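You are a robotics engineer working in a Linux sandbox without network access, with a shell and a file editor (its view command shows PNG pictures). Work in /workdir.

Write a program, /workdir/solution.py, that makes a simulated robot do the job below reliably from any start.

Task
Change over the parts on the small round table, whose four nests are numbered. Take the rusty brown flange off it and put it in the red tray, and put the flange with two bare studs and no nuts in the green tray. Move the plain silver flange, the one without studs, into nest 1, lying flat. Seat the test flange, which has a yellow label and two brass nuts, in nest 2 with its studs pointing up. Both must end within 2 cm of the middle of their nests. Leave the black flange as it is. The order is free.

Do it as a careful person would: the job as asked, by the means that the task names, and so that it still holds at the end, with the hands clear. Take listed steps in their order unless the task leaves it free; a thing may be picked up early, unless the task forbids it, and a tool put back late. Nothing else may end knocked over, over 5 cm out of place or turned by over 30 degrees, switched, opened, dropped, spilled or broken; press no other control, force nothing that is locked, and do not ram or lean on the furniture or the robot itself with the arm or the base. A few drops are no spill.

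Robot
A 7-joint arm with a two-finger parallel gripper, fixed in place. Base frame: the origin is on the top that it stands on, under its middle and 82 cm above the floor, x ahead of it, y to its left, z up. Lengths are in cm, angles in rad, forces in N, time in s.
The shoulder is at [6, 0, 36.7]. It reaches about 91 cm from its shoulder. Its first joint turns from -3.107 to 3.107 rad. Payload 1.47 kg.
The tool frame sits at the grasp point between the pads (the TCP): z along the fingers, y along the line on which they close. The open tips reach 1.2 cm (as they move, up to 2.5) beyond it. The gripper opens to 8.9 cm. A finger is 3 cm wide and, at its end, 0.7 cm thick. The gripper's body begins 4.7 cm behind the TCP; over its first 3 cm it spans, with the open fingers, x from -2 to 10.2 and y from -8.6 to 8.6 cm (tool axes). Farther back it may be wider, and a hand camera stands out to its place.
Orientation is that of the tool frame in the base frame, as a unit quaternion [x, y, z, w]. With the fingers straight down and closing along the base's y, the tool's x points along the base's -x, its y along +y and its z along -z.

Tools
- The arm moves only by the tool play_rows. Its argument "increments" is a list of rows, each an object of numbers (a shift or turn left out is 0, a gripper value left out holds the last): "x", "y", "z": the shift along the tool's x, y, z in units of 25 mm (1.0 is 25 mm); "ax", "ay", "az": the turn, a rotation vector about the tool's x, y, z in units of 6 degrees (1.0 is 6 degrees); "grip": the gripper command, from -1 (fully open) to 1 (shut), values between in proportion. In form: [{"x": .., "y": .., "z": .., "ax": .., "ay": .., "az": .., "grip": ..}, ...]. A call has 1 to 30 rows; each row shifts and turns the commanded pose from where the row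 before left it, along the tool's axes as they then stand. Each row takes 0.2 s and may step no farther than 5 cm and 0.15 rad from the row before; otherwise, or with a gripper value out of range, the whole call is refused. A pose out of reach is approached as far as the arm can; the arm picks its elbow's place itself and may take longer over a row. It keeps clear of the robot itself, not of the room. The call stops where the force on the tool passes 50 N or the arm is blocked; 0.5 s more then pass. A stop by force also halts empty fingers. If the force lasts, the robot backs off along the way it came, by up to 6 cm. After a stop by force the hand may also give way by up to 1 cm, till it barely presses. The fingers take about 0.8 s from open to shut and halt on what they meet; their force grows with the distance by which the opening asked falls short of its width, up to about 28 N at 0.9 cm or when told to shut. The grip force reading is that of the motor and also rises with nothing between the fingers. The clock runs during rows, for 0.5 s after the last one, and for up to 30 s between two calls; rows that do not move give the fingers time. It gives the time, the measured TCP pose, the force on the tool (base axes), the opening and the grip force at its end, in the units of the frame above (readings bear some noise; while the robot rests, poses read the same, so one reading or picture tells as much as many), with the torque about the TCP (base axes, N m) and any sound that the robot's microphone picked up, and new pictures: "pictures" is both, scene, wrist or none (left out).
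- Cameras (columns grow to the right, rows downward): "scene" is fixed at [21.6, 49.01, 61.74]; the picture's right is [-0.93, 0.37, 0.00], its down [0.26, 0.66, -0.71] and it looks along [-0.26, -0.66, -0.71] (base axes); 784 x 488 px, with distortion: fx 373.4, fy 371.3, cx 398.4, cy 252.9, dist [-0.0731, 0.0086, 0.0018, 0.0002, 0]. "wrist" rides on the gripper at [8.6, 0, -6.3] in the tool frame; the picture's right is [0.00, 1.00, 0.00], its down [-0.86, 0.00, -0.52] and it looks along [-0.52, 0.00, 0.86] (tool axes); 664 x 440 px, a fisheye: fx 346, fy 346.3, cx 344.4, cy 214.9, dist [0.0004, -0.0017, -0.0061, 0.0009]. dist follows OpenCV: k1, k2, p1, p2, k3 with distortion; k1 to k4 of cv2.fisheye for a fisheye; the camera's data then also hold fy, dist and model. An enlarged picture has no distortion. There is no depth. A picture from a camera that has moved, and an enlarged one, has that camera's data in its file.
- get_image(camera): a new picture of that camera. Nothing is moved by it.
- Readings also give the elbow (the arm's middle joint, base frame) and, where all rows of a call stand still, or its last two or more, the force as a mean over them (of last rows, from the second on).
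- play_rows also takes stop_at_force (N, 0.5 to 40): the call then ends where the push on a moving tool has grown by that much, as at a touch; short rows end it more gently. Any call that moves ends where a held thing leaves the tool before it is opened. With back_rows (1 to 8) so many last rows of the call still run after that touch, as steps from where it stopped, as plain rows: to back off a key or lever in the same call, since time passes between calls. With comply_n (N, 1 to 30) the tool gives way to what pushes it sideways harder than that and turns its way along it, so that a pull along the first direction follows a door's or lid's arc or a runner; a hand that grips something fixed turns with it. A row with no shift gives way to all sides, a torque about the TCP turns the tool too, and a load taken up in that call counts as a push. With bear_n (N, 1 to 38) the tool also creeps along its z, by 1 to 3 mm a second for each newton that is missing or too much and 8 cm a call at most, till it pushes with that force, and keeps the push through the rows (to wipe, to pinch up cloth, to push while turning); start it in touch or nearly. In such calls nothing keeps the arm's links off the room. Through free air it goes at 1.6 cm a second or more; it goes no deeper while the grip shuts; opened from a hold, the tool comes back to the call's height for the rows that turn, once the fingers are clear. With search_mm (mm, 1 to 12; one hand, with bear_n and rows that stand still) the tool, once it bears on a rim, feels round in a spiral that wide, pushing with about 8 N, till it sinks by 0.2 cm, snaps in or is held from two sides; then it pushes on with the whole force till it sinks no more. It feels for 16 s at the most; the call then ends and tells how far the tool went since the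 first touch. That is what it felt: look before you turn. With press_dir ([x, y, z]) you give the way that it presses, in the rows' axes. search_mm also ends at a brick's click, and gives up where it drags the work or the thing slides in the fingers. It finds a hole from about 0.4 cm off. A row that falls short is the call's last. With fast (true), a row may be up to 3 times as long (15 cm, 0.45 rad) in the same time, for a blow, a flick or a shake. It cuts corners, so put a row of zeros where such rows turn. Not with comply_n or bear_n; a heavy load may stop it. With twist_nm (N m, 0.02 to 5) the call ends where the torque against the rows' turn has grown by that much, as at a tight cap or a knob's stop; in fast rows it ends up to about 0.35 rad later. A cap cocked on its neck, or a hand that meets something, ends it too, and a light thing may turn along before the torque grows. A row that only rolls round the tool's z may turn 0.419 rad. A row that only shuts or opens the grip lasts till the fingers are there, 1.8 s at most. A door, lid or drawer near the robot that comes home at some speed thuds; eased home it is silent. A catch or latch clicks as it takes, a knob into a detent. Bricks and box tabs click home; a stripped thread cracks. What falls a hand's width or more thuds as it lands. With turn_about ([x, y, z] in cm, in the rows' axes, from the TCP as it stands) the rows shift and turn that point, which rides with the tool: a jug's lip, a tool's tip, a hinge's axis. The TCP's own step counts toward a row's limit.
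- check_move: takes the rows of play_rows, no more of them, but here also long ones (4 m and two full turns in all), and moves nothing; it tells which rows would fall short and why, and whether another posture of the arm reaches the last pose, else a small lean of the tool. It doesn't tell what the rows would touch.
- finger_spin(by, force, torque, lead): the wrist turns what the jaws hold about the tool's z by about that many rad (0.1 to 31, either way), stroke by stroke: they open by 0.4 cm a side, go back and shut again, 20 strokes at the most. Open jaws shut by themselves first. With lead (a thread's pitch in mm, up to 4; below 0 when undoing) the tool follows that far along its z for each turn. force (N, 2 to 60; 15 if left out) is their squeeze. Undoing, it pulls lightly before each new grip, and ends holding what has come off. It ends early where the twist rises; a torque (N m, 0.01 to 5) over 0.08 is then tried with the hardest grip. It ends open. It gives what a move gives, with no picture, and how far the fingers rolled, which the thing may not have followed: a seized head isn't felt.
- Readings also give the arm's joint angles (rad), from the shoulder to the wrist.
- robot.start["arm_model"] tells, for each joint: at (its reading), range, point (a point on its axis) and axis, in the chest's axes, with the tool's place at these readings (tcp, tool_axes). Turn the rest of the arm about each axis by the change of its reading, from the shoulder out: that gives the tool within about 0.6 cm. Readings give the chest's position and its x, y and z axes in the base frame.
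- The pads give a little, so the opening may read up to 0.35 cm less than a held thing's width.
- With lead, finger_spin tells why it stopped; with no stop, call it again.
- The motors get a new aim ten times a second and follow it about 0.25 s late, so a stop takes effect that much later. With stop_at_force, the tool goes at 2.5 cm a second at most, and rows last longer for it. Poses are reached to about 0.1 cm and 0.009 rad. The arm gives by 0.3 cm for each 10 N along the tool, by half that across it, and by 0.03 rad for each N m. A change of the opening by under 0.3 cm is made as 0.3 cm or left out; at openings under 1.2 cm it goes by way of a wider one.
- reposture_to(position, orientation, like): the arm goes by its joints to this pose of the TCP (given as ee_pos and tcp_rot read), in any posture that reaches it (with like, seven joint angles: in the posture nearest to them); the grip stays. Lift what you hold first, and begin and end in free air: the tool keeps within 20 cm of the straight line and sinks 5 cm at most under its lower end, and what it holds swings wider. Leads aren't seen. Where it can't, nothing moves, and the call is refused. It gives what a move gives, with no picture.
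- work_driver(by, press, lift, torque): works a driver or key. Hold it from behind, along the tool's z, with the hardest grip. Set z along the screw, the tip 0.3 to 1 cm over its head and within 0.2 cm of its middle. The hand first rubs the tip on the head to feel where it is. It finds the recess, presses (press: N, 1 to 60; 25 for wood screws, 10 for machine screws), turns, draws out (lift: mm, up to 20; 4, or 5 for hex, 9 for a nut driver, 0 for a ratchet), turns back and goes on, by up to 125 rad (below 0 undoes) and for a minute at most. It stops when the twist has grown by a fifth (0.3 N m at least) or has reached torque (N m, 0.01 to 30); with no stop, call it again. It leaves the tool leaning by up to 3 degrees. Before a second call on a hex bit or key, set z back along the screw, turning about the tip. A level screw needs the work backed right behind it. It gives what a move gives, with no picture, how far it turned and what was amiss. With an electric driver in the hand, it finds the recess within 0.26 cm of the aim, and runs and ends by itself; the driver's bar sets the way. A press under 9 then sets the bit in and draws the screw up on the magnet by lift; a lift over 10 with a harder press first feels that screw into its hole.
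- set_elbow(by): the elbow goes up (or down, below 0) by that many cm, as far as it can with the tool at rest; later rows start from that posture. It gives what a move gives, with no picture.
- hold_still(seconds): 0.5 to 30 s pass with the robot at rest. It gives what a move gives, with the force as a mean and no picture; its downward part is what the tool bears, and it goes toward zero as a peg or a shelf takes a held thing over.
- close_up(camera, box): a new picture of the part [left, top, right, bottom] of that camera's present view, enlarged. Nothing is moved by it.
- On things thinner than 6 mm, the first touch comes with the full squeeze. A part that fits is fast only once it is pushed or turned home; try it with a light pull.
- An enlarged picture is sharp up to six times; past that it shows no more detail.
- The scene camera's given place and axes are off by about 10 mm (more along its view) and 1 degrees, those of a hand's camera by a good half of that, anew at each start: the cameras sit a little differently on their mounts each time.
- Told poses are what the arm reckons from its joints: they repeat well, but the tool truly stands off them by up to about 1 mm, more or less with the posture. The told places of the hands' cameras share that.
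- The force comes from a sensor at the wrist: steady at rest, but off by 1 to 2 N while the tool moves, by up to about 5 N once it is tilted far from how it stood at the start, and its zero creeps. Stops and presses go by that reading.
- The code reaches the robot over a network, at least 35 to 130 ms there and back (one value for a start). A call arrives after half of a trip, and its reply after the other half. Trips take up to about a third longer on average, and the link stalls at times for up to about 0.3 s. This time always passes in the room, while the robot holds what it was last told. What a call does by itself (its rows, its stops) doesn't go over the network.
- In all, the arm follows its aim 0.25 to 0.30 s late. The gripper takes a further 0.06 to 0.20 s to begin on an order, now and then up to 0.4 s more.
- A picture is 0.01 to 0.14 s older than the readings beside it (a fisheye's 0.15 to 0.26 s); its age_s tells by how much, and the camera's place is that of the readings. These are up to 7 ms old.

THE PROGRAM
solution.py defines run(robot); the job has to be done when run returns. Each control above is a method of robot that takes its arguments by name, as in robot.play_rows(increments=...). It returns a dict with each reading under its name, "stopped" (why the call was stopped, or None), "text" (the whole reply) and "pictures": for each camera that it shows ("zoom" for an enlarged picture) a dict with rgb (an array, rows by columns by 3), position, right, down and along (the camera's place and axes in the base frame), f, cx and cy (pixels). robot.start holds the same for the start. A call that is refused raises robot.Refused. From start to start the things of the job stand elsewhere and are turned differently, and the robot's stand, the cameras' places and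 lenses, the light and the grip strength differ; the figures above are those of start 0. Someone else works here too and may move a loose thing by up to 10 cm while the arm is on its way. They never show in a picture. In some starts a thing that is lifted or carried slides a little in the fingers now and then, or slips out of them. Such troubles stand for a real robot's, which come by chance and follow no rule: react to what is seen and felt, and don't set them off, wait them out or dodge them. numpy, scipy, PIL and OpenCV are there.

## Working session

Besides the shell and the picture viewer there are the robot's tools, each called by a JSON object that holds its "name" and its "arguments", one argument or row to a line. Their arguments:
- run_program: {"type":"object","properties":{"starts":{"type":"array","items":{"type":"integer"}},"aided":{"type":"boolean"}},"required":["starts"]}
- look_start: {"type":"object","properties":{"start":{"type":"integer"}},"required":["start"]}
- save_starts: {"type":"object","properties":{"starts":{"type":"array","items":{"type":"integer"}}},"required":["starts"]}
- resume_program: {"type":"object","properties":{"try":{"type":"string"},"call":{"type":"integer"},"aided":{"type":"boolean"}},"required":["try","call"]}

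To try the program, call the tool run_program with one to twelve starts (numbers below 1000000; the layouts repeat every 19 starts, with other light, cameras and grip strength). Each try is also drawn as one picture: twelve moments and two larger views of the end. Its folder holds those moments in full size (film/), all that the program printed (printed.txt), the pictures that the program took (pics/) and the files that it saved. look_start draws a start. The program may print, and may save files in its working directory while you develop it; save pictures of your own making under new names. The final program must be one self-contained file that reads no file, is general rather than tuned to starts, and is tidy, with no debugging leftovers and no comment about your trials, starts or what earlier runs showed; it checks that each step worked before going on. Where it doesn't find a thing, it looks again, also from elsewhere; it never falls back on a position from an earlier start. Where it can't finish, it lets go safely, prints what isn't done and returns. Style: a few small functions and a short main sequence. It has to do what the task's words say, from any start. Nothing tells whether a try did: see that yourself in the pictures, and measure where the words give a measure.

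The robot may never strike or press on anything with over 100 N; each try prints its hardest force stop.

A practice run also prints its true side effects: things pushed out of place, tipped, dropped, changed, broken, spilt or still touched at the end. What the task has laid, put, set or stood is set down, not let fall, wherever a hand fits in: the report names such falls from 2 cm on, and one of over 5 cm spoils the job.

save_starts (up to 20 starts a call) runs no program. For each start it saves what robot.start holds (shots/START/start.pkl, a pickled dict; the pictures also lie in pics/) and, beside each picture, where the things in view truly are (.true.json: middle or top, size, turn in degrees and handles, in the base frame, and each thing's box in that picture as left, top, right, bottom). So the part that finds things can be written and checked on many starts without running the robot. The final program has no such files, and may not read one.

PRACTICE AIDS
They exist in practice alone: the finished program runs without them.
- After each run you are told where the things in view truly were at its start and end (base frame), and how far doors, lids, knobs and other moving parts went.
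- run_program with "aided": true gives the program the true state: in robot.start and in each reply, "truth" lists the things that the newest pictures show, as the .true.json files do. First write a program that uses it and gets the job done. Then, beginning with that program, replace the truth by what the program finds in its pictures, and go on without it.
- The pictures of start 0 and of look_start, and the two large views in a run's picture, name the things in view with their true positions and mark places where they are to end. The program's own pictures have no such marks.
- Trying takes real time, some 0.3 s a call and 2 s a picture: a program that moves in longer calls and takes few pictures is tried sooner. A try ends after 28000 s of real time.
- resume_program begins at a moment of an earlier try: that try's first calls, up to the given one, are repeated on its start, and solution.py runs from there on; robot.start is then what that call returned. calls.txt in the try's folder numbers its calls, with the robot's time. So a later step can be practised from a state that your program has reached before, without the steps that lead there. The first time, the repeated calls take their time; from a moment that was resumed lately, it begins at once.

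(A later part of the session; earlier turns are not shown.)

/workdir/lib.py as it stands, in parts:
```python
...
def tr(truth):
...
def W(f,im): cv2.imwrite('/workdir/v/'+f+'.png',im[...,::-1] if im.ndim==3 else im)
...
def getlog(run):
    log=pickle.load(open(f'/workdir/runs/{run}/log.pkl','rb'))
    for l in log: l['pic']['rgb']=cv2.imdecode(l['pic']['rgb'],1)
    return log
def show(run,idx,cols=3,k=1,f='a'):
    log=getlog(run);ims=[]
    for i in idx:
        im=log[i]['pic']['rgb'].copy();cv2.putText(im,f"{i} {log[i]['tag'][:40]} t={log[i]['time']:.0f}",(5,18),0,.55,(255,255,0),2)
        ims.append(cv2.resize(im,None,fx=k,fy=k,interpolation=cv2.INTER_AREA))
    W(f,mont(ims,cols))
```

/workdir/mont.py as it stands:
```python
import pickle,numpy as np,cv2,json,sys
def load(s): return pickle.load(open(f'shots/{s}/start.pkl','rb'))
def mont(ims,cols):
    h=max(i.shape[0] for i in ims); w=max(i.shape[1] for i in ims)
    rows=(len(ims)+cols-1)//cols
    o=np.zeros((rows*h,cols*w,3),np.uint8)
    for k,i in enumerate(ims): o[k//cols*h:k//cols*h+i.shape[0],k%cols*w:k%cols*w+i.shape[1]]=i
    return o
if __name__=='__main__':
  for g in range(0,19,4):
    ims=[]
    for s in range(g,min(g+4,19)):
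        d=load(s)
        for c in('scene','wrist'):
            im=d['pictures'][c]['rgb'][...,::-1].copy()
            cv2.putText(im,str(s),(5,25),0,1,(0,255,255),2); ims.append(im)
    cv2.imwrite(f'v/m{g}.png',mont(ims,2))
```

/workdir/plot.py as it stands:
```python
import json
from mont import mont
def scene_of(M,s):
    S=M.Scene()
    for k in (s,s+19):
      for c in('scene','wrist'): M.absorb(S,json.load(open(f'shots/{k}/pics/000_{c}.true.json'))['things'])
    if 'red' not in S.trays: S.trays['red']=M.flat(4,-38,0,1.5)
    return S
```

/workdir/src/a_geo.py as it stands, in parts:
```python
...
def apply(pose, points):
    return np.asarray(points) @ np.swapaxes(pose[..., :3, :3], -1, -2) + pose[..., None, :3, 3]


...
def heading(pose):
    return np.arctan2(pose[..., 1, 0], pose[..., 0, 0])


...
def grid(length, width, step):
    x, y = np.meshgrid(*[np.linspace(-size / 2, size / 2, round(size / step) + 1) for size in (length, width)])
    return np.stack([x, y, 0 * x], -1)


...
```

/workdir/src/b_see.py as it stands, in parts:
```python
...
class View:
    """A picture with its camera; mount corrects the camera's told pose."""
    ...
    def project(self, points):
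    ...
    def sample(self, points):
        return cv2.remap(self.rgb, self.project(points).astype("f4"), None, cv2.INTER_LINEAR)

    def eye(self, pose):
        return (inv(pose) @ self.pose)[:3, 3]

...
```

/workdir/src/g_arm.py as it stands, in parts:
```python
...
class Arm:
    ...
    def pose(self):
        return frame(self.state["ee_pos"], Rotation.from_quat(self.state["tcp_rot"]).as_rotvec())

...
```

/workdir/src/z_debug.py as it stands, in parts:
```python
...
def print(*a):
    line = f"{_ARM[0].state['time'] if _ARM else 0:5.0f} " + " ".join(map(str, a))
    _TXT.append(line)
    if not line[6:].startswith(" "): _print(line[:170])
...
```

```bash
cd /workdir && head -70 runs/007_start7/log.txt | cut -c1-210; grep -n "slip\|!" runs/007_start7/log.txt | cut -c1-260
```

```text
    5 > find_table []
   10   pic 0 find_table [48.94, 21.07, 34.27, 26.35, 0.23] elbow [11.21, 2.69, 65.89] J [0.6, 0.0, -0.1, 2.0, 0.0, 1.2, -0.0]
   14   pic 1 find_table [42.76, 14.63, 24.16, -49.29, 0.0] elbow [7.61, 0.2, 66.41] J [0.5, -0.1, -0.1, 2.4, -0.0, 0.8, 1.3]
   19   pic 2 find_table [40.58, 19.37, 24.17, 99.82, 0.26] elbow [7.71, 0.2, 66.39] J [0.7, -0.1, -0.2, 2.4, -0.0, 0.8, -1.2]
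   19     find_table ([41.51, 17.4, 6.8, -179.91, 0.0], array([-0.49, -0.02, -1.05]), {'red tray': [1.2, -27.58, 0.0, 52.26, 0.0], 'test flange': [5.55, 25.37, 0.2, 93.95, 1.35], 'green tray': [2.95, 56.05, 0.0
   19 > find ['red tray']
   34   pic 3 find<inspect_goal<transfer [-0.38, -36.43, 31.91, -99.98, 0.36] elbow [-5.5, 5.29, 63.6] J [-0.8, -0.5, -0.9, 2.4, -0.4, 1.2, 0.4]
   34     find [2.45, -32.06, 0.0, 168.21, 0.0]
   34 > find ['rusty flange']
   40   pic 4 find<transfer [31.87, 13.57, 21.01, 27.77, 0.46] elbow [-0.29, -4.11, 65.48] J [0.5, -0.4, -0.1, 2.8, -0.0, 0.7, 0.0]
   40     find [31.29, 13.15, 6.91, 139.18, 1.32]
   40 > pick ['rusty flange']
   40    grasp cost 0.2 [ 31.3  13.2   8.7 -68.3   0. ]
   48   pic 5 pick<transfer [31.29, 13.19, 10.07, -41.22, 0.16] elbow [10.39, 2.41, 66.02] J [0.3, -0.0, 0.2, 2.9, 0.0, 0.2, 1.2]
   54 > place ['rusty flange']
   54 > check_hold []
   54   pic 6 check_hold<place<transfer [31.16, 13.13, 10.5, -40.6, 0.11] elbow [9.61, 2.21, 66.2] J [0.3, -0.0, 0.2, 2.9, 0.0, 0.3, 1.2]
   54     check_hold ([-0.0, 0.15, 1.9, -179.2, 0.41], 7.11, [-0.3, -0.3, -2.0])
   58 ! stopped in row 19: the held thing left the tool; the commanded pose is now the measured one [] [20.33, -26.5, 13.56] [-0.1, -0.4, -0.1] [-0.529, -0.147, -0.593, 2.845, -0.188, 0.426, 0.494]
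   58 Trouble: the flange slipped out
   58 > let_go []
   66 > find ['red tray']
   69   pic 7 find<inspect_goal<transfer [1.5, -41.04, 32.0, -96.16, 0.32] elbow [4.01, 0.4, 66.39] J [-1.3, -0.2, -0.4, 2.3, -0.1, 1.1, 0.1]
   69     find [2.49, -32.06, 0.0, 168.21, 0.0]
   69 > find ['rusty flange']
   73   pic 8 find<transfer [20.72, -27.05, 13.76, -61.75, 0.11] elbow [6.6, -1.9, 66.41] J [-1.0, -0.1, -0.1, 2.8, -0.0, 0.4, 0.0]
   76   pic 9 find<transfer [24.95, -28.41, 13.8, -56.31, 0.26] elbow [8.7, -4.09, 66.11] J [-0.9, -0.0, -0.1, 2.7, 0.0, 0.4, -0.0]
   76     find [24.61, -27.85, 0.08, 109.04, 1.76]
   76 > pick ['rusty flange']
   76    grasp cost 39.9 [ 25.  -28.2   1.9  11.1   0. ]
   81     felt short 3.31 [24.94, -28.22, 6.54] [-0.7, -0.6, 1.5]
   81   pic 10 pick<transfer [24.94, -28.22, 6.54, -45.03, 0.26] elbow [13.11, -10.59, 63.6] J [-1.0, 0.3, 0.0, 2.7, 0.0, 0.2, -0.2]
   81 Trouble: the hand touched something on its way down
   81 > let_go []
   89 > find ['red tray']
   92   pic 11 find<inspect_goal<transfer [1.52, -41.08, 31.96, -96.16, 0.26] elbow [3.79, 0.11, 66.38] J [-1.3, -0.2, -0.4, 2.2, -0.1, 1.1, 0.1]
   92     find [2.51, -32.08, 0.0, 168.22, 0.0]
   92 > find ['rusty flange']
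   96   pic 12 find<transfer [24.88, -28.48, 13.72, -56.46, 0.11] elbow [8.71, -4.09, 66.1] J [-0.9, -0.0, -0.1, 2.7, 0.0, 0.4, 0.0]
   96     find [24.6, -27.82, 0.06, 109.3, 1.8]
   96 > pick ['rusty flange']
   96    grasp cost 40.8 [ 25.  -28.2   1.9  11.4   0. ]
  102     felt short 3.31 [25.03, -28.17, 6.54] [-0.4, 0.2, 0.9]
  102   pic 13 pick<transfer [25.03, -28.17, 6.54, -44.56, 0.32] elbow [13.28, -10.5, 63.59] J [-1.0, 0.3, -0.0, 2.7, -0.0, 0.2, -0.2]
  102 Trouble: the hand touched something on its way down
  102 > let_go []
  110 > find ['red tray']
  113   pic 14 find<inspect_goal<transfer [1.57, -40.99, 31.84, -96.0, 0.16] elbow [3.8, 0.3, 66.39] J [-1.3, -0.2, -0.4, 2.3, -0.1, 1.1, 0.1]
  113     find [2.5, -32.05, 0.0, 168.21, 0.0]
  113 > find ['rusty flange']
  117   pic 15 find<transfer [25.04, -28.48, 13.94, -56.46, 0.32] elbow [8.69, -4.09, 66.08] J [-0.9, -0.0, -0.1, 2.7, 0.0, 0.5, 0.0]
  117     find [24.6, -27.82, 0.05, 109.1, 1.22]
  117 > pick ['rusty flange']
  117    grasp cost 41.7 [ 25.  -28.2   2.4  11.2   0. ]
  122     felt short 2.86 [25.01, -28.27, 6.52] [-0.2, -0.9, 1.6]
  122   pic 16 pick<transfer [25.01, -28.27, 6.52, -44.67, 0.46] elbow [13.3, -10.6, 63.61] J [-1.0, 0.3, -0.0, 2.7, 0.0, 0.2, -0.2]
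  122 Trouble: the hand touched something on its way down
  122 > let_go []
  131 > find ['green tray']
  142   pic 17 find<inspect_goal<transfer [2.5, 65.0, 31.87, 93.0, 0.16] elbow [11.99, 23.49, 54.01] J [1.2, 0.8, 0.9, 1.1, -0.6, 1.5, 0.3]
  142     find [3.37, 55.76, 0.0, 93.6, 0.0]
  142 > find ['bare-studded flange']
  150   pic 18 find<transfer [45.47, 8.56, 20.8, 12.4, 0.11] elbow [10.1, 1.5, 66.09] J [-0.3, -0.0, 0.5, 2.5, 0.0, 0.7, -0.0]
  150     find [44.6, 8.22, 6.98, 83.6, 3.43]
  150 > pick ['bare-studded flange']
  150    grasp cost 0.7 [ 44.6   8.2   8.7 -82.4   0. ]
  158   pic 19 pick<transfer [44.55, 8.21, 10.04, -70.21, 0.0] elbow [18.69, -1.29, 63.6] J [-0.3, 0.3, 0.4, 2.5, -0.3, 0.4, 1.7]
  164 > place ['bare-studded flange']
  164 > check_hold []
  164   pic 20 check_hold<place<transfer [43.51, 8.36, 10.5, -70.72, 0.16] elbow [17.71, -0.99, 64.09] J [-0.3, 0.2, 0.5, 2.6, -0.3, 0.4, 1.7]
19:   58 ! stopped in row 19: the held thing left the tool; the commanded pose is now the measured one [] [20.33, -26.5, 13.56] [-0.1, -0.4, -0.1] [-0.529, -0.147, -0.593, 2.845, -0.188, 0.426, 0.494]
20:   58 Trouble: the flange slipped out
72:  168 ! stopped in row 19: the held thing left the tool; the commanded pose is now the measured one [] [23.06, 48.85, 13.42] [-0.3, 0.3, -0.1] [0.389, 0.702, 0.916, 1.995, -0.757, 0.841, 0.56]
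73:  168 Trouble: the flange slipped out
89:  203 ! stopped in row 4: the held thing left the tool; the commanded pose is now the measured one [] [20.52, 52.46, 11.89] [-0.7, 0.0, -0.4] [1.428, 0.555, -0.131, 1.93, 0.099, 0.665, 0.946]
90:  203 Trouble: the flange slipped out
129:  275 ! stopped in row 10: the held thing left the tool; the commanded pose is now the measured one [] [32.85, 21.26, 12.51] [-0.1, 0.3, 0.3] [0.843, 0.035, -0.169, 2.71, 0.017, 0.396, -0.429]
130:  275 Trouble: the flange slipped out
```

```bash
cd /workdir && python -c "
from lib import *
show('007_start0',[47,49,50,51],2,1,'a')
show('007_start7',[7,8,9,10],2,1,'b')
"; sed -n 70,135p runs/007_start7/log.txt | cut -c1-150
```

```text
  164   pic 20 check_hold<place<transfer [43.51, 8.36, 10.5, -70.72, 0.16] elbow [17.71, -0.99, 64.09] J [-0.3, 0.2, 0.5, 2.6, -0.3, 0.4, 1.7]
  164     check_hold ([-0.02, 0.06, 1.75, -153.46, 2.59], 7.17, [-0.2, 0.1, -2.4])
  168 ! stopped in row 19: the held thing left the tool; the commanded pose is now the measured one [] [23.06, 48.85, 13.42] [-0.3, 0.3, -0.1] [0.389,
  168 Trouble: the flange slipped out
  168 > let_go []
  177 > find ['green tray']
  181   pic 21 find<inspect_goal<transfer [3.0, 64.8, 31.79, 92.92, 0.47] elbow [6.3, 22.4, 56.3] J [1.5, 0.7, 0.2, 1.1, -0.1, 1.4, 0.0]
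  181     find [3.38, 55.72, 0.0, 93.62, 0.0]
  181 > find ['bare-studded flange']
  185   pic 22 find<transfer [23.27, 49.3, 13.79, 70.62, 0.36] elbow [12.19, 16.41, 60.8] J [1.2, 0.4, 0.0, 2.0, -0.0, 0.7, 0.0]
  188   pic 23 find<transfer [21.43, 53.07, 13.77, 73.74, 0.16] elbow [12.22, 18.41, 59.32] J [1.2, 0.5, 0.1, 1.9, -0.0, 0.7, 0.0]
  188     find [21.25, 52.38, 0.03, 13.73, 3.1]
  188 > pick ['bare-studded flange']
  188    grasp cost 0.1 [ 21.2  52.4   1.9 -60.    0. ]
  196   pic 24 pick<transfer [21.23, 52.39, 3.23, 14.01, 0.23] elbow [10.69, 23.51, 54.4] J [1.4, 0.8, -0.1, 1.9, 0.2, 0.5, 0.9]
  201 > place ['bare-studded flange']
  201 > check_hold []
  201   pic 25 check_hold<place<transfer [21.26, 52.26, 3.68, 13.44, 0.41] elbow [10.5, 23.3, 54.7] J [1.4, 0.7, -0.1, 1.9, 0.2, 0.5, 1.0]
  201     check_hold ([-0.15, 0.13, 1.85, 1.48, 0.21], 7.11, [0.1, 0.2, -2.3])
  203 ! stopped in row 4: the held thing left the tool; the commanded pose is now the measured one [] [20.52, 52.46, 11.89] [-0.7, 0.0, -0.4] [1.428, 
  203 Trouble: the flange slipped out
  203 > let_go []
  212 > find ['green tray']
  215   pic 26 find<inspect_goal<transfer [2.92, 64.75, 31.78, 92.75, 0.11] elbow [6.29, 22.19, 56.49] J [1.5, 0.7, 0.2, 1.1, -0.1, 1.3, 0.0]
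  215     find [3.39, 55.76, 0.0, 93.66, 0.0]
  215 > find ['bare-studded flange']
  219   pic 27 find<transfer [20.69, 53.14, 13.75, 74.73, 0.11] elbow [11.39, 18.61, 59.3] J [1.3, 0.5, 0.0, 1.9, -0.0, 0.7, 0.0]
  219     find [21.37, 52.35, -0.01, 18.32, 3.22]
  219 > pick ['bare-studded flange']
  219    grasp cost 0.1 [ 21.4  52.3   1.9 -55.3   0. ]
  227   pic 28 pick<transfer [21.4, 52.39, 3.28, 18.19, 0.23] elbow [10.3, 23.6, 54.29] J [1.4, 0.8, -0.1, 1.9, 0.2, 0.5, 0.8]
  233 > place ['bare-studded flange']
  233 > check_hold []
  233   pic 29 check_hold<place<transfer [21.35, 52.19, 3.75, 18.3, 0.0] elbow [10.29, 23.3, 54.7] J [1.4, 0.7, -0.1, 1.9, 0.2, 0.5, 0.8]
  233     check_hold ([-0.12, 0.13, 2.03, 1.62, 0.25], 7.11, [0.0, 0.1, -2.0])
  237 > check_hold []
  237   pic 30 check_hold<place<transfer [3.2, 57.01, 8.44, 95.27, 0.0] elbow [6.81, 22.8, 55.81] J [1.5, 0.7, 0.1, 1.8, -0.1, 0.6, 0.0]
  237     check_hold ([-0.19, -0.03, 2.05, 1.56, 1.04], 7.11, [0.4, 0.2, -2.3])
  240     felt short 0.12 [3.21, 57.08, 3.61] [-0.1, 0.1, -2.4]
  240 > check_hold []
  240   pic 31 check_hold<place<transfer [3.21, 57.08, 3.61, 95.27, 0.0] elbow [6.79, 24.8, 53.11] J [1.5, 0.8, 0.1, 1.8, -0.2, 0.6, 0.1]
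  240     check_hold ([-0.18, 0.01, 2.08, 1.36, 0.95], 7.11, [-0.1, 0.1, -2.4])
  245     felt short 0.87 [3.32, 57.09, 2.45] [0.2, 0.1, -1.7]
  249 > is_done ['bare-studded flange']
  249 > find ['bare-studded flange']
  251   pic 32 find<is_done [3.3, 57.5, 14.12, 92.43, 0.16] elbow [6.99, 20.7, 58.1] J [1.5, 0.6, 0.1, 1.8, -0.1, 0.8, 0.1]
  251     find [3.3, 56.98, 0.24, 94.03, 0.44]
  251     is_done True
  257   pic 33 inspect_goal<transfer [30.52, 18.73, 24.06, 37.56, 0.16] elbow [1.79, -6.99, 65.31] J [0.9, -0.4, -0.2, 2.7, -0.1, 0.9, 0.1]
  257 > find ['plain flange']
  260   pic 34 find<transfer [42.09, 30.59, 20.6, 40.24, 0.16] elbow [13.19, 7.6, 64.59] J [0.9, 0.2, -0.2, 2.2, 0.1, 0.8, -0.0]
  260     find [41.53, 30.23, 6.79, 0.33, 1.25]
  260 > pick ['plain flange']
  260    grasp cost 0.1 [ 41.5  30.2   8.7 -40.1   0. ]
  267   pic 35 pick<transfer [41.48, 30.17, 10.02, 0.34, 0.11] elbow [16.3, 13.1, 61.42] J [1.0, 0.4, -0.3, 2.3, 0.2, 0.5, 0.5]
  273 > place ['plain flange']
  273 > check_hold []
  273   pic 36 check_hold<place<transfer [41.37, 30.12, 10.57, 0.34, 0.11] elbow [16.0, 12.69, 61.7] J [1.0, 0.4, -0.3, 2.3, 0.2, 0.5, 0.5]
  273     check_hold ([0.03, 0.14, 1.96, 0.2, 0.22], 7.08, [0.1, 0.4, -1.9])
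  275 ! stopped in row 10: the held thing left the tool; the commanded pose is now the measured one [] [32.85, 21.26, 12.51] [-0.1, 0.3, 0.3] [0.843, 
  275 Trouble: the flange slipped out
  275 > let_go []
  286   pic 37 inspect_goal<transfer [30.51, 18.77, 24.13, 37.56, 0.16] elbow [-0.3, -4.38, 65.48] J [0.6, -0.4, 0.0, 2.7, 0.0, 0.9, -0.0]
  286 > find ['plain flange']
  289   pic 38 find<transfer [35.96, 22.3, 20.62, 36.47, 0.16] elbow [7.4, 1.09, 66.39] J [0.6, -0.1, 0.0, 2.6, 0.0, 0.7, 0.0]
  289     find [35.33, 21.93, 6.9, 50.31, 5.24]
```

View /workdir/v/a.png

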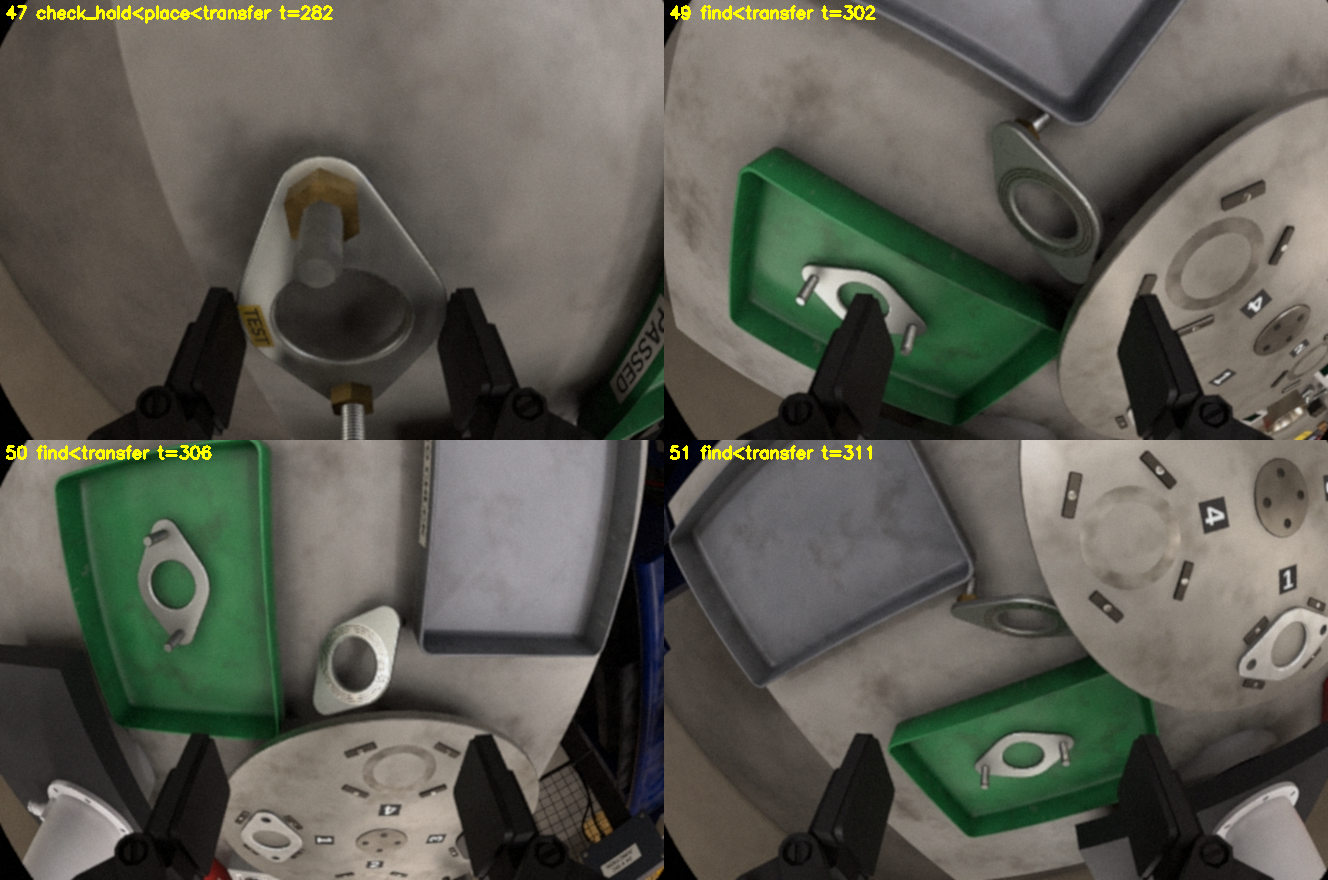

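View /workdir/v/b.png

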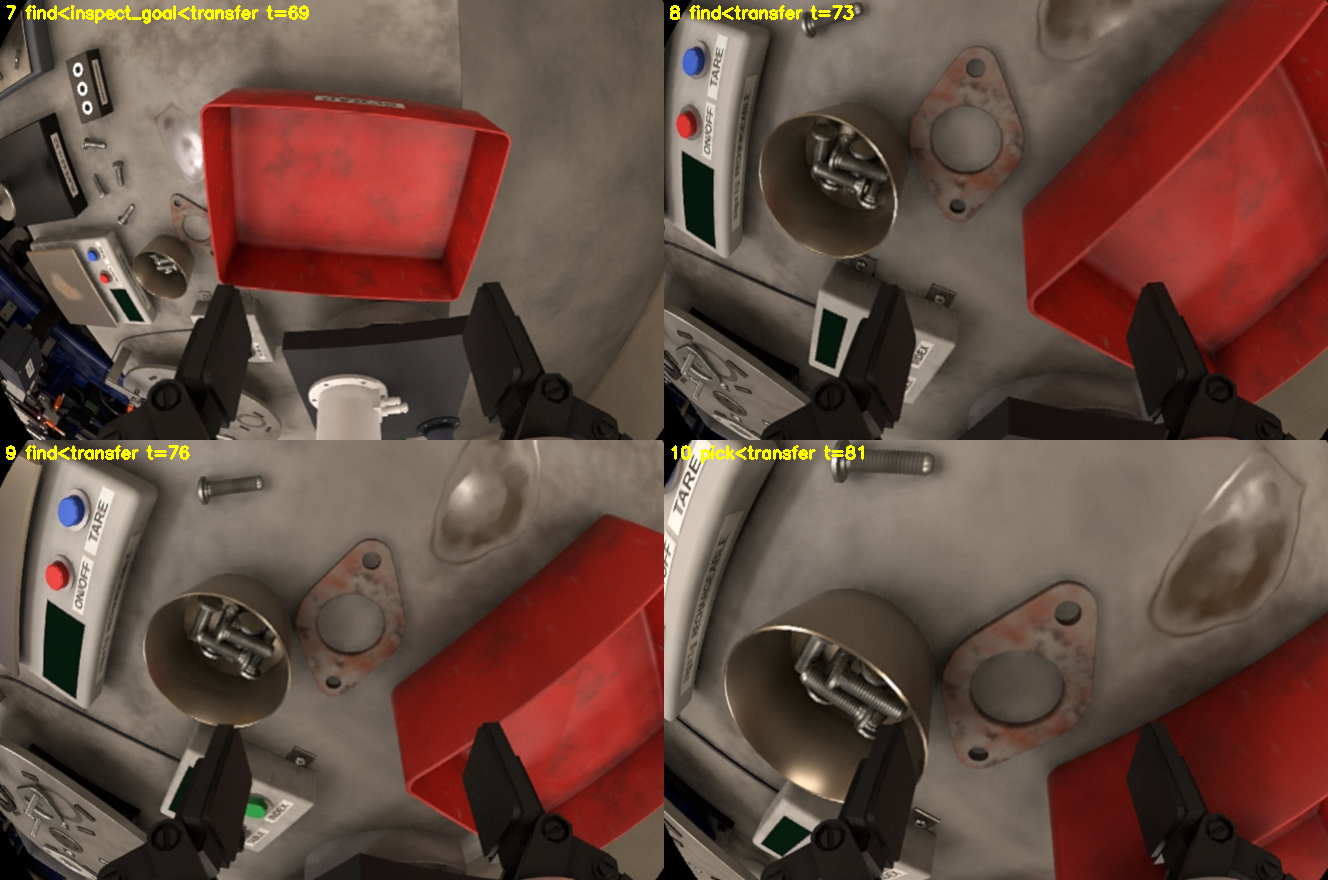

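```bash
cd /workdir && cat t10.py; cat plans.py | head -40; python -c "
from lib import *
A=pickle.load(open('allt.pkl','rb'))
print(type(A), len(A))
for k in sorted(A):
    t=tr(A[k] if isinstance(A[k],list) else list(A[k].values()))
    print(k,' '.join(f'{n[:5]}({t[n][0,3]:.0f},{t[n][1,3]:.0f},{t[n][2,3]:.0f},{np.degrees(heading(t[n])):.0f})' for n in ['table','rusty flange','bare-studded flange','plain flange','test flange','red tray','green tray'] if n in t))
"
```

```text
from lib import *
allt=pickle.load(open('allt.pkl','rb'))
for s in range(19):
    T=tr(list(allt[s].values()));S=Scene();S.table=T['table'];S.things={k:v for k,v in T.items() if k!='table' and not k.startswith('tilt')}
    S.things.setdefault('red tray',flat(4,-38,0,1.5));print(s);t=time.time()
    for n in JOBS:
        try:
            g=picking(S,n);w=way_out(S,n,g);hold=inv(g)@level(S.things[n]);p,c=placing(S,n,hold,spots(S,n))
            r=np.array(route(raised(w,1),raised(p,4),S.obstacles(without=n),hold))
            print('      ',n,'out',(w-g)[:2,3],'top',r[:,2,3].max().round(1),'reach',reachable(r).all(),[viewpoint(S,S.things[n][:3,3],22,a) is not None for a in (0,1,-1)])
            S.things[n]=p@hold
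        except Trouble as e: print('     ',e)
    print('   table views',[viewpoint(S,S.table[:3,3],d,a) is not None for d,a in ((38,0),(27,-1.3),(27,1.3))],round(time.time()-t,1))
import time,json
import solution as M
from solution import *
from plot import *
for s in range(19):
    S=scene_of(M,s)
    o=[];t=time.time()
    for kind,goal in (('rusty','red'),('bare','green'),('plain',1),('test',2)):
        g,c=S.picking(kind,goal)
        o.append(f"{kind} {c:.2f}"+('' if g is None else f" t{np.degrees(np.arcsin(g[2,0])):.0f} d{np.degrees(wrap(2*(heading(g)-heading(S.flanges[kind])))/2):.0f} z{g[2,3]:.1f}"))
        del S.flanges[kind]
    print(s,' | '.join(o),round(time.time()-t,1))
<class 'dict'> 19
0 table(42,-2,7,-180) rusty(31,-3,7,-126) bare-(45,-11,7,116) plain(42,10,7,180) test (-6,32,0,-90) red t(6,-34,0,104) green(21,23,0,-88)
1 table(42,-2,7,-180) rusty(29,-2,7,-90) bare-(45,-12,7,-154) plain(42,10,7,180) test (-1,39,0,-90) red t(2,-40,0,132) green(22,36,0,-101)
2 table(42,-2,7,-180) rusty(31,-3,7,20) bare-(42,-18,7,131) plain(42,10,7,180) test (4,27,0,-90) red t(0,-36,0,-94) green(25,21,0,-8)
3 table(42,18,7,-180) rusty(28,19,7,-18) bare-(42,4,7,-77) plain(38,33,7,180) test (0,41,0,-90) red t(7,-31,0,-162) green(24,40,0,-82)
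4 table(42,-2,7,-180) rusty(32,2,7,158) bare-(44,-12,7,90) plain(38,12,7,180) test (8,36,0,-90) red t(3,-38,0,-165) green(27,38,0,-83)
5 table(42,18,7,-180) rusty(31,14,7,-122) bare-(37,2,7,-179) plain(38,32,7,180) test (8,42,0,-90) green(26,48,0,84)
6 table(42,18,7,-180) rusty(29,18,7,-90) bare-(45,8,7,69) plain(42,30,7,180) test (0,33,0,-90) red t(5,-34,0,-105) green(23,42,0,93)
7 table(42,18,7,-180) rusty(31,13,7,-41) bare-(44,8,7,-97) plain(42,30,7,180) test (5,26,0,-90) red t(2,-32,0,-12) green(3,56,0,-86)
8 table(42,3,7,-180) rusty(32,3,7,58) bare-(41,-10,7,0) plain(42,15,7,180) test (-6,40,0,-90) green(24,33,0,62)
9 table(42,-2,7,-180) rusty(33,-2,7,51) bare-(41,-15,7,0) plain(42,10,7,180) test (8,28,0,-90) red t(4,-47,0,63) green(27,24,0,-79)
10 table(42,-2,7,-180) rusty(32,-2,7,-52) bare-(41,-15,7,0) plain(45,12,7,-180) test (-5,40,0,-90) red t(4,-50,0,50) green(26,35,0,-101)
11 table(42,18,7,-180) rusty(32,14,7,41) bare-(41,5,7,0) plain(42,30,7,180) test (0,44,0,-90) red t(3,-35,0,105) green(22,45,0,-85)
12 table(42,-7,7,-180) rusty(29,-8,7,-90) bare-(41,-20,7,0) plain(42,5,7,180) test (-3,27,0,-90) red t(1,-41,0,-96) green(25,21,0,-104)
13 table(77,18,7,135) rusty(68,27,7,-135) bare-(68,14,7,66) plain(82,28,7,135) test (80,78,0,-135) red t(33,24,0,58) green(66,51,0,101)
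14 table(42,8,7,-180) rusty(31,4,7,139) bare-(42,-6,7,98) plain(38,22,7,180) test (1,37,0,-90) red t(4,-38,0,-92) green(21,21,0,-95)
15 table(48,-42,7,90) rusty(48,-29,7,180) bare-(35,-41,7,-90) plain(60,-42,7,90) test (90,-3,0,180) red t(33,-4,0,-107) green(66,-10,0,104)
16 table(68,-42,7,90) rusty(66,-30,7,26) bare-(55,-41,7,-90) plain(78,-38,7,89) test (84,5,0,180) red t(36,-3,0,-87) green(92,-19,0,175)
17 table(42,3,7,-180) rusty(31,-1,7,72) bare-(42,-10,7,177) plain(42,15,7,180) test (-5,37,0,-90) red t(1,-46,0,-75) green(25,36,0,-97)
18 table(42,3,7,-180) rusty(32,6,7,105) bare-(46,-7,7,115) plain(42,15,7,180) test (-0,38,0,-90) green(22,37,0,-91)
```

```bash
cd /workdir && ls shots/13 shots/13/pics 2>/dev/null; python -c "
from lib import *
A=pickle.load(open('allt.pkl','rb'))
for k in (13,):
    for n,t in A[k].items(): print(n,{a:b for a,b in t.items() if a in ('centre','top','size','yaw','tilt')})
for s in (13,32,51):
    d=pickle.load(open(f'shots/{s}/start.pkl','rb')); print(s,d['ee_pos'],d['chest position'],d['joint angles'])
ims=[pickle.load(open(f'shots/{s}/start.pkl','rb'))['pictures'][c]['rgb'] for s in (13,32) for c in ('scene','wrist')]
ims=[cv2.resize(i,(784,488)) for i in ims]
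W('a',mont(ims,2))
"
```

```text
shots/13:
pics
start.pkl

shots/13/pics:
000_scene.json
000_scene.png
000_scene.true.json
000_wrist.json
000_wrist.png
000_wrist.true.json
rusty flange {'centre': [68.0, 27.4, 7.1], 'size': [11.8, 7.1, 0.6], 'yaw': -135.0, 'tilt': 0}
red scrap tray * {'top': [32.7, 23.8, 0.3], 'size': [28.4, 20.4], 'yaw': 58.0}
zinc-plated flange {'centre': [82.3, 28.3, 7.1], 'size': [11.8, 7.1, 0.6], 'yaw': 135.0, 'tilt': 0}
round table nest one * {'top': [68.0, 27.4, 6.8], 'size': [12.8, 8.0], 'yaw': -135.0}
bare studded flange {'centre': [67.7, 13.6, 8.5], 'size': [11.8, 7.1, 3.4], 'yaw': 66.0, 'tilt': 0}
green tray * {'top': [65.7, 51.3, 0.3], 'size': [24.4, 17.4], 'yaw': 101.0}
studded test flange {'centre': [80.5, 77.7, 1.7], 'size': [11.8, 7.1, 3.4], 'yaw': -135.0, 'tilt': 0}
round table nest two * {'top': [68.0, 9.3, 6.8], 'size': [12.8, 8.0], 'yaw': -45.0}
blackened flange {'centre': [86.1, 9.4, 7.1], 'size': [11.8, 7.1, 0.6], 'yaw': 45.0, 'tilt': 0}
gauge plunger * {'centre': [41.6, -29.5, 20.7]}
scale tare button * {'centre': [47.2, -14.4, 4.1]}
scale power button * {'centre': [50.5, -11.2, 4.1]}
stud {'centre': [39.6, -2.7, 2.1], 'size': [1.8, 1.7, 3.7], 'yaw': 43.0, 'tilt': 96}
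steel cup {'centre': [41.0, -2.8, 2.5], 'size': [9.2, 9.0, 5.0], 'yaw': -135.0, 'tilt': 0}
red scrap tray {'centre': [32.7, 23.8, 4.5], 'size': [30.0, 22.0, 9.0], 'yaw': 58.0, 'tilt': 0}
round table power switch * {'centre': [48.3, 15.6, 5.2]}
round table index button * {'centre': [44.0, 11.3, 4.5]}
13 [45.05, -10.69, 29.1] [-0.0, -0.01, 36.7] [-1.819, -0.942, 1.257, 2.26, 0.899, 1.388, 2.164]
32 [35.94, 34.31, 34.34] [-0.0, -0.01, 36.7] [0.724, -0.058, 0.127, 2.058, 0.009, 1.141, -2.295]
51 [35.14, 40.05, 27.8] [0.01, 0.0, 36.7] [0.848, 0.136, 0.098, 2.023, -0.019, 0.984, -2.189]
```

View /workdir/v/a.png

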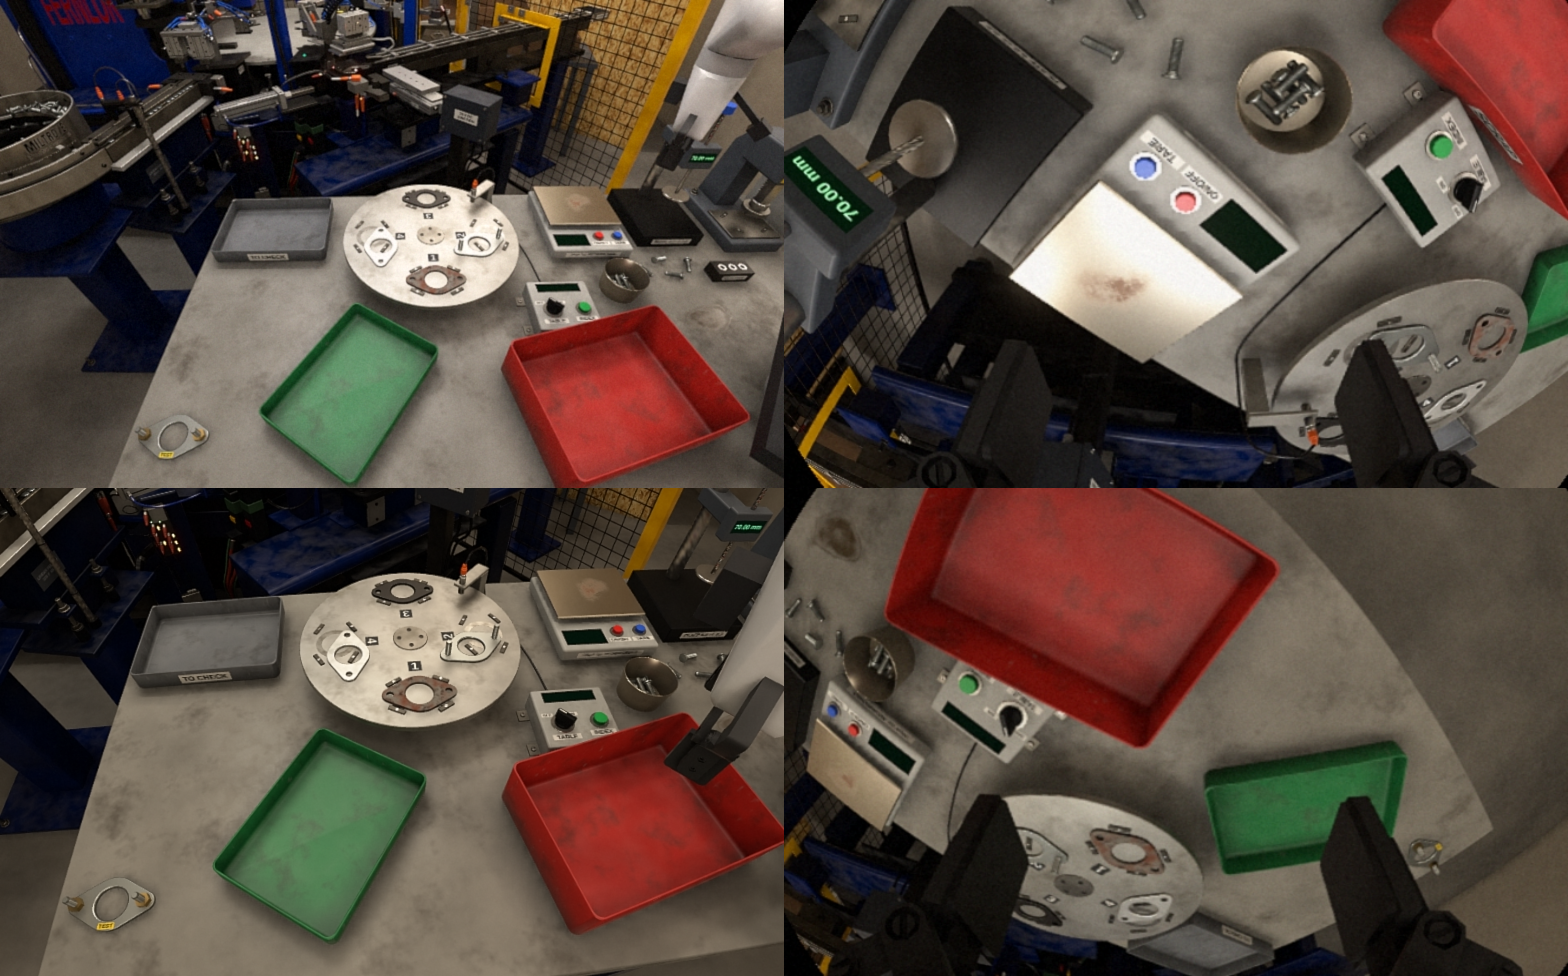

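```bash
cd /workdir && cat > t12.py <<'E'
from lib import *
import sys
log=getlog('007_start7')
T=tr(log[0]['truth'])['table'] if 'table' in tr(log[0]['truth']) else None
print(T)
# views that see the control box / scale / cup
tgt=apply(T,[[10,32,-3]])[0]
c=[]
for i,l in enumerate(log):
    v=View(l['pic'],log[-1]['mount']);p=v.project(tgt[None])[0];d=norm(v.pose[:3,3]-tgt)
    if 120<p[0]<540 and 60<p[1]<330 and d<50:c.append((i,p.round(),round(d),v.eye(T).round()))
for x in c:print(x)
A=pickle.load(open('allt.pkl','rb'))
for k in (0,7,13,15):
    t=tr(list(A[k].values()))['table']
    print(k,[(n,apply(inv(t),[x.get('centre') or x['top']])[0].round(1).tolist(),x.get('size')) for n,x in A[k].items() if 'flange' not in n and 'nest' not in n and 'red' not in n and 'green' not in n])
E
python t12.py | cut -c1-900
```

```text
[[-1.   0.   0.  41.5]
 [-0.  -1.   0.  17.5]
 [ 0.   0.   1.   6.8]
 [ 0.   0.   0.   1. ]]
(8, array([142., 274.]), 27, array([16., 53., 14.]))
(9, array([175., 294.]), 27, array([11., 53., 14.]))
(12, array([175., 296.]), 27, array([11., 53., 14.]))
(15, array([177., 294.]), 28, array([11., 53., 14.]))
(18, array([519., 316.]), 42, array([-13.,   7.,  21.]))
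(45, array([504., 273.]), 41, array([-11.,  11.,  25.]))
(51, array([521., 284.]), 37, array([-10.,  11.,  21.]))
(53, array([174., 295.]), 27, array([11., 53., 14.]))
(57, array([521., 284.]), 37, array([-10.,  11.,  21.]))
(60, array([177., 294.]), 27, array([11., 53., 14.]))
(63, array([177., 295.]), 27, array([11., 53., 14.]))
(66, array([178., 293.]), 27, array([11., 53., 14.]))
(69, array([177., 294.]), 27, array([11., 53., 14.]))
(71, array([176., 296.]), 27, array([11., 53., 14.]))
(75, array([521., 285.]), 37, array([-10.,  11.,  21.]))
0 [('small round table *', [0.0, 0.0, -0.6], None), ('grey tray', [-8.5, -36.5, -4.8], [26.0, 19.0, 4.0]), ('round table power switch *', [18.4, 22.3, -1.6], None), ('round table index button *', [18.4, 28.4, -2.3], None), ('scale pan *', [-12.7, 37.5, -1.9], None), ('counting scale', [-9.2, 37.5, -5.0], [19.0, 22.5, 3.6])]
7 [('small round table *', [0.0, 0.0, -0.6], None), ('brass nut', [36.2, -12.6, -5.8], [2.0, 1.7, 0.8]), ('round table power switch *', [18.4, 22.3, -1.6], None), ('grey tray', [-8.5, -36.5, -4.8], [26.0, 19.0, 4.0]), ('round table index button *', [18.4, 28.4, -2.3], None), ('scale power button *', [-2.1, 39.7, -2.7], None), ('scale pan *', [-12.7, 37.5, -1.9], None), ('counting scale', [-9.2, 37.5, -5.0], [19.0, 22.5, 3.6]), ('stud', [10.4, 40.0, -4.8], [1.8, 1.7, 3.7])]
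13 [('gauge plunger *', [-8.8, 58.9, 13.9], None), ('scale tare button *', [-2.0, 44.3, -2.7], None), ('scale power button *', [-2.1, 39.7, -2.7], None), ('stud', [11.6, 41.4, -4.7], [1.8, 1.7, 3.7]), ('steel cup', [10.5, 40.4, -4.3], [9.2, 9.0, 5.0]), ('round table power switch *', [18.4, 22.3, -1.6], None), ('round table index button *', [18.4, 28.4, -2.3], None)]
15 [('round table power switch *', [18.4, 22.3, -1.6], None), ('small round table *', [0.0, 0.0, -0.6], None), ('round table index button *', [18.4, 28.4, -2.3], None), ('scale power button *', [-2.1, 39.7, -2.7], None), ('stud', [10.4, 40.0, -4.8], [1.8, 1.7, 3.7]), ('steel cup', [10.5, 40.5, -4.3], [9.2, 9.0, 5.0])]
```

```bash
cd /workdir && cat > t12.py <<'E'
from lib import *
def ortho(v,T,cx,cy,z,size=40,n=640):
    g=grid(size,size,size/(n-1))[::-1]+[cx,cy,z-6.8]
    im=v.sample(apply(T,g)).copy()
    for k in range(-100,150,5):
        px=int((k-cx+size/2)/size*n);py=int((cy+size/2-k)/size*n)
        if 0<=px<n: im[::4,px]=(0,255,255);cv2.putText(im,str(k),(px+2,12),0,.4,(255,255,0))
        if 0<=py<n: im[py,::4]=(0,255,255);cv2.putText(im,str(k),(2,py-2),0,.4,(255,255,0))
    cv2.putText(im,f"z={z} eye {v.eye(T).round()}",(40,n-8),0,.5,(255,255,0),2)
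    return im
log=getlog('007_start0')
T=tr(log[0]['truth'])['table']
vs=[View(log[i]['pic'],log[-1]['mount']) for i in (38,41,1)]
W('a',mont([ortho(vs[0],T,8,33,0,50),ortho(vs[0],T,8,33,4,50),ortho(vs[1],T,8,33,0,50),ortho(vs[1],T,8,33,4,50)],2))
E
python t12.py
```

```text
(no output)
```

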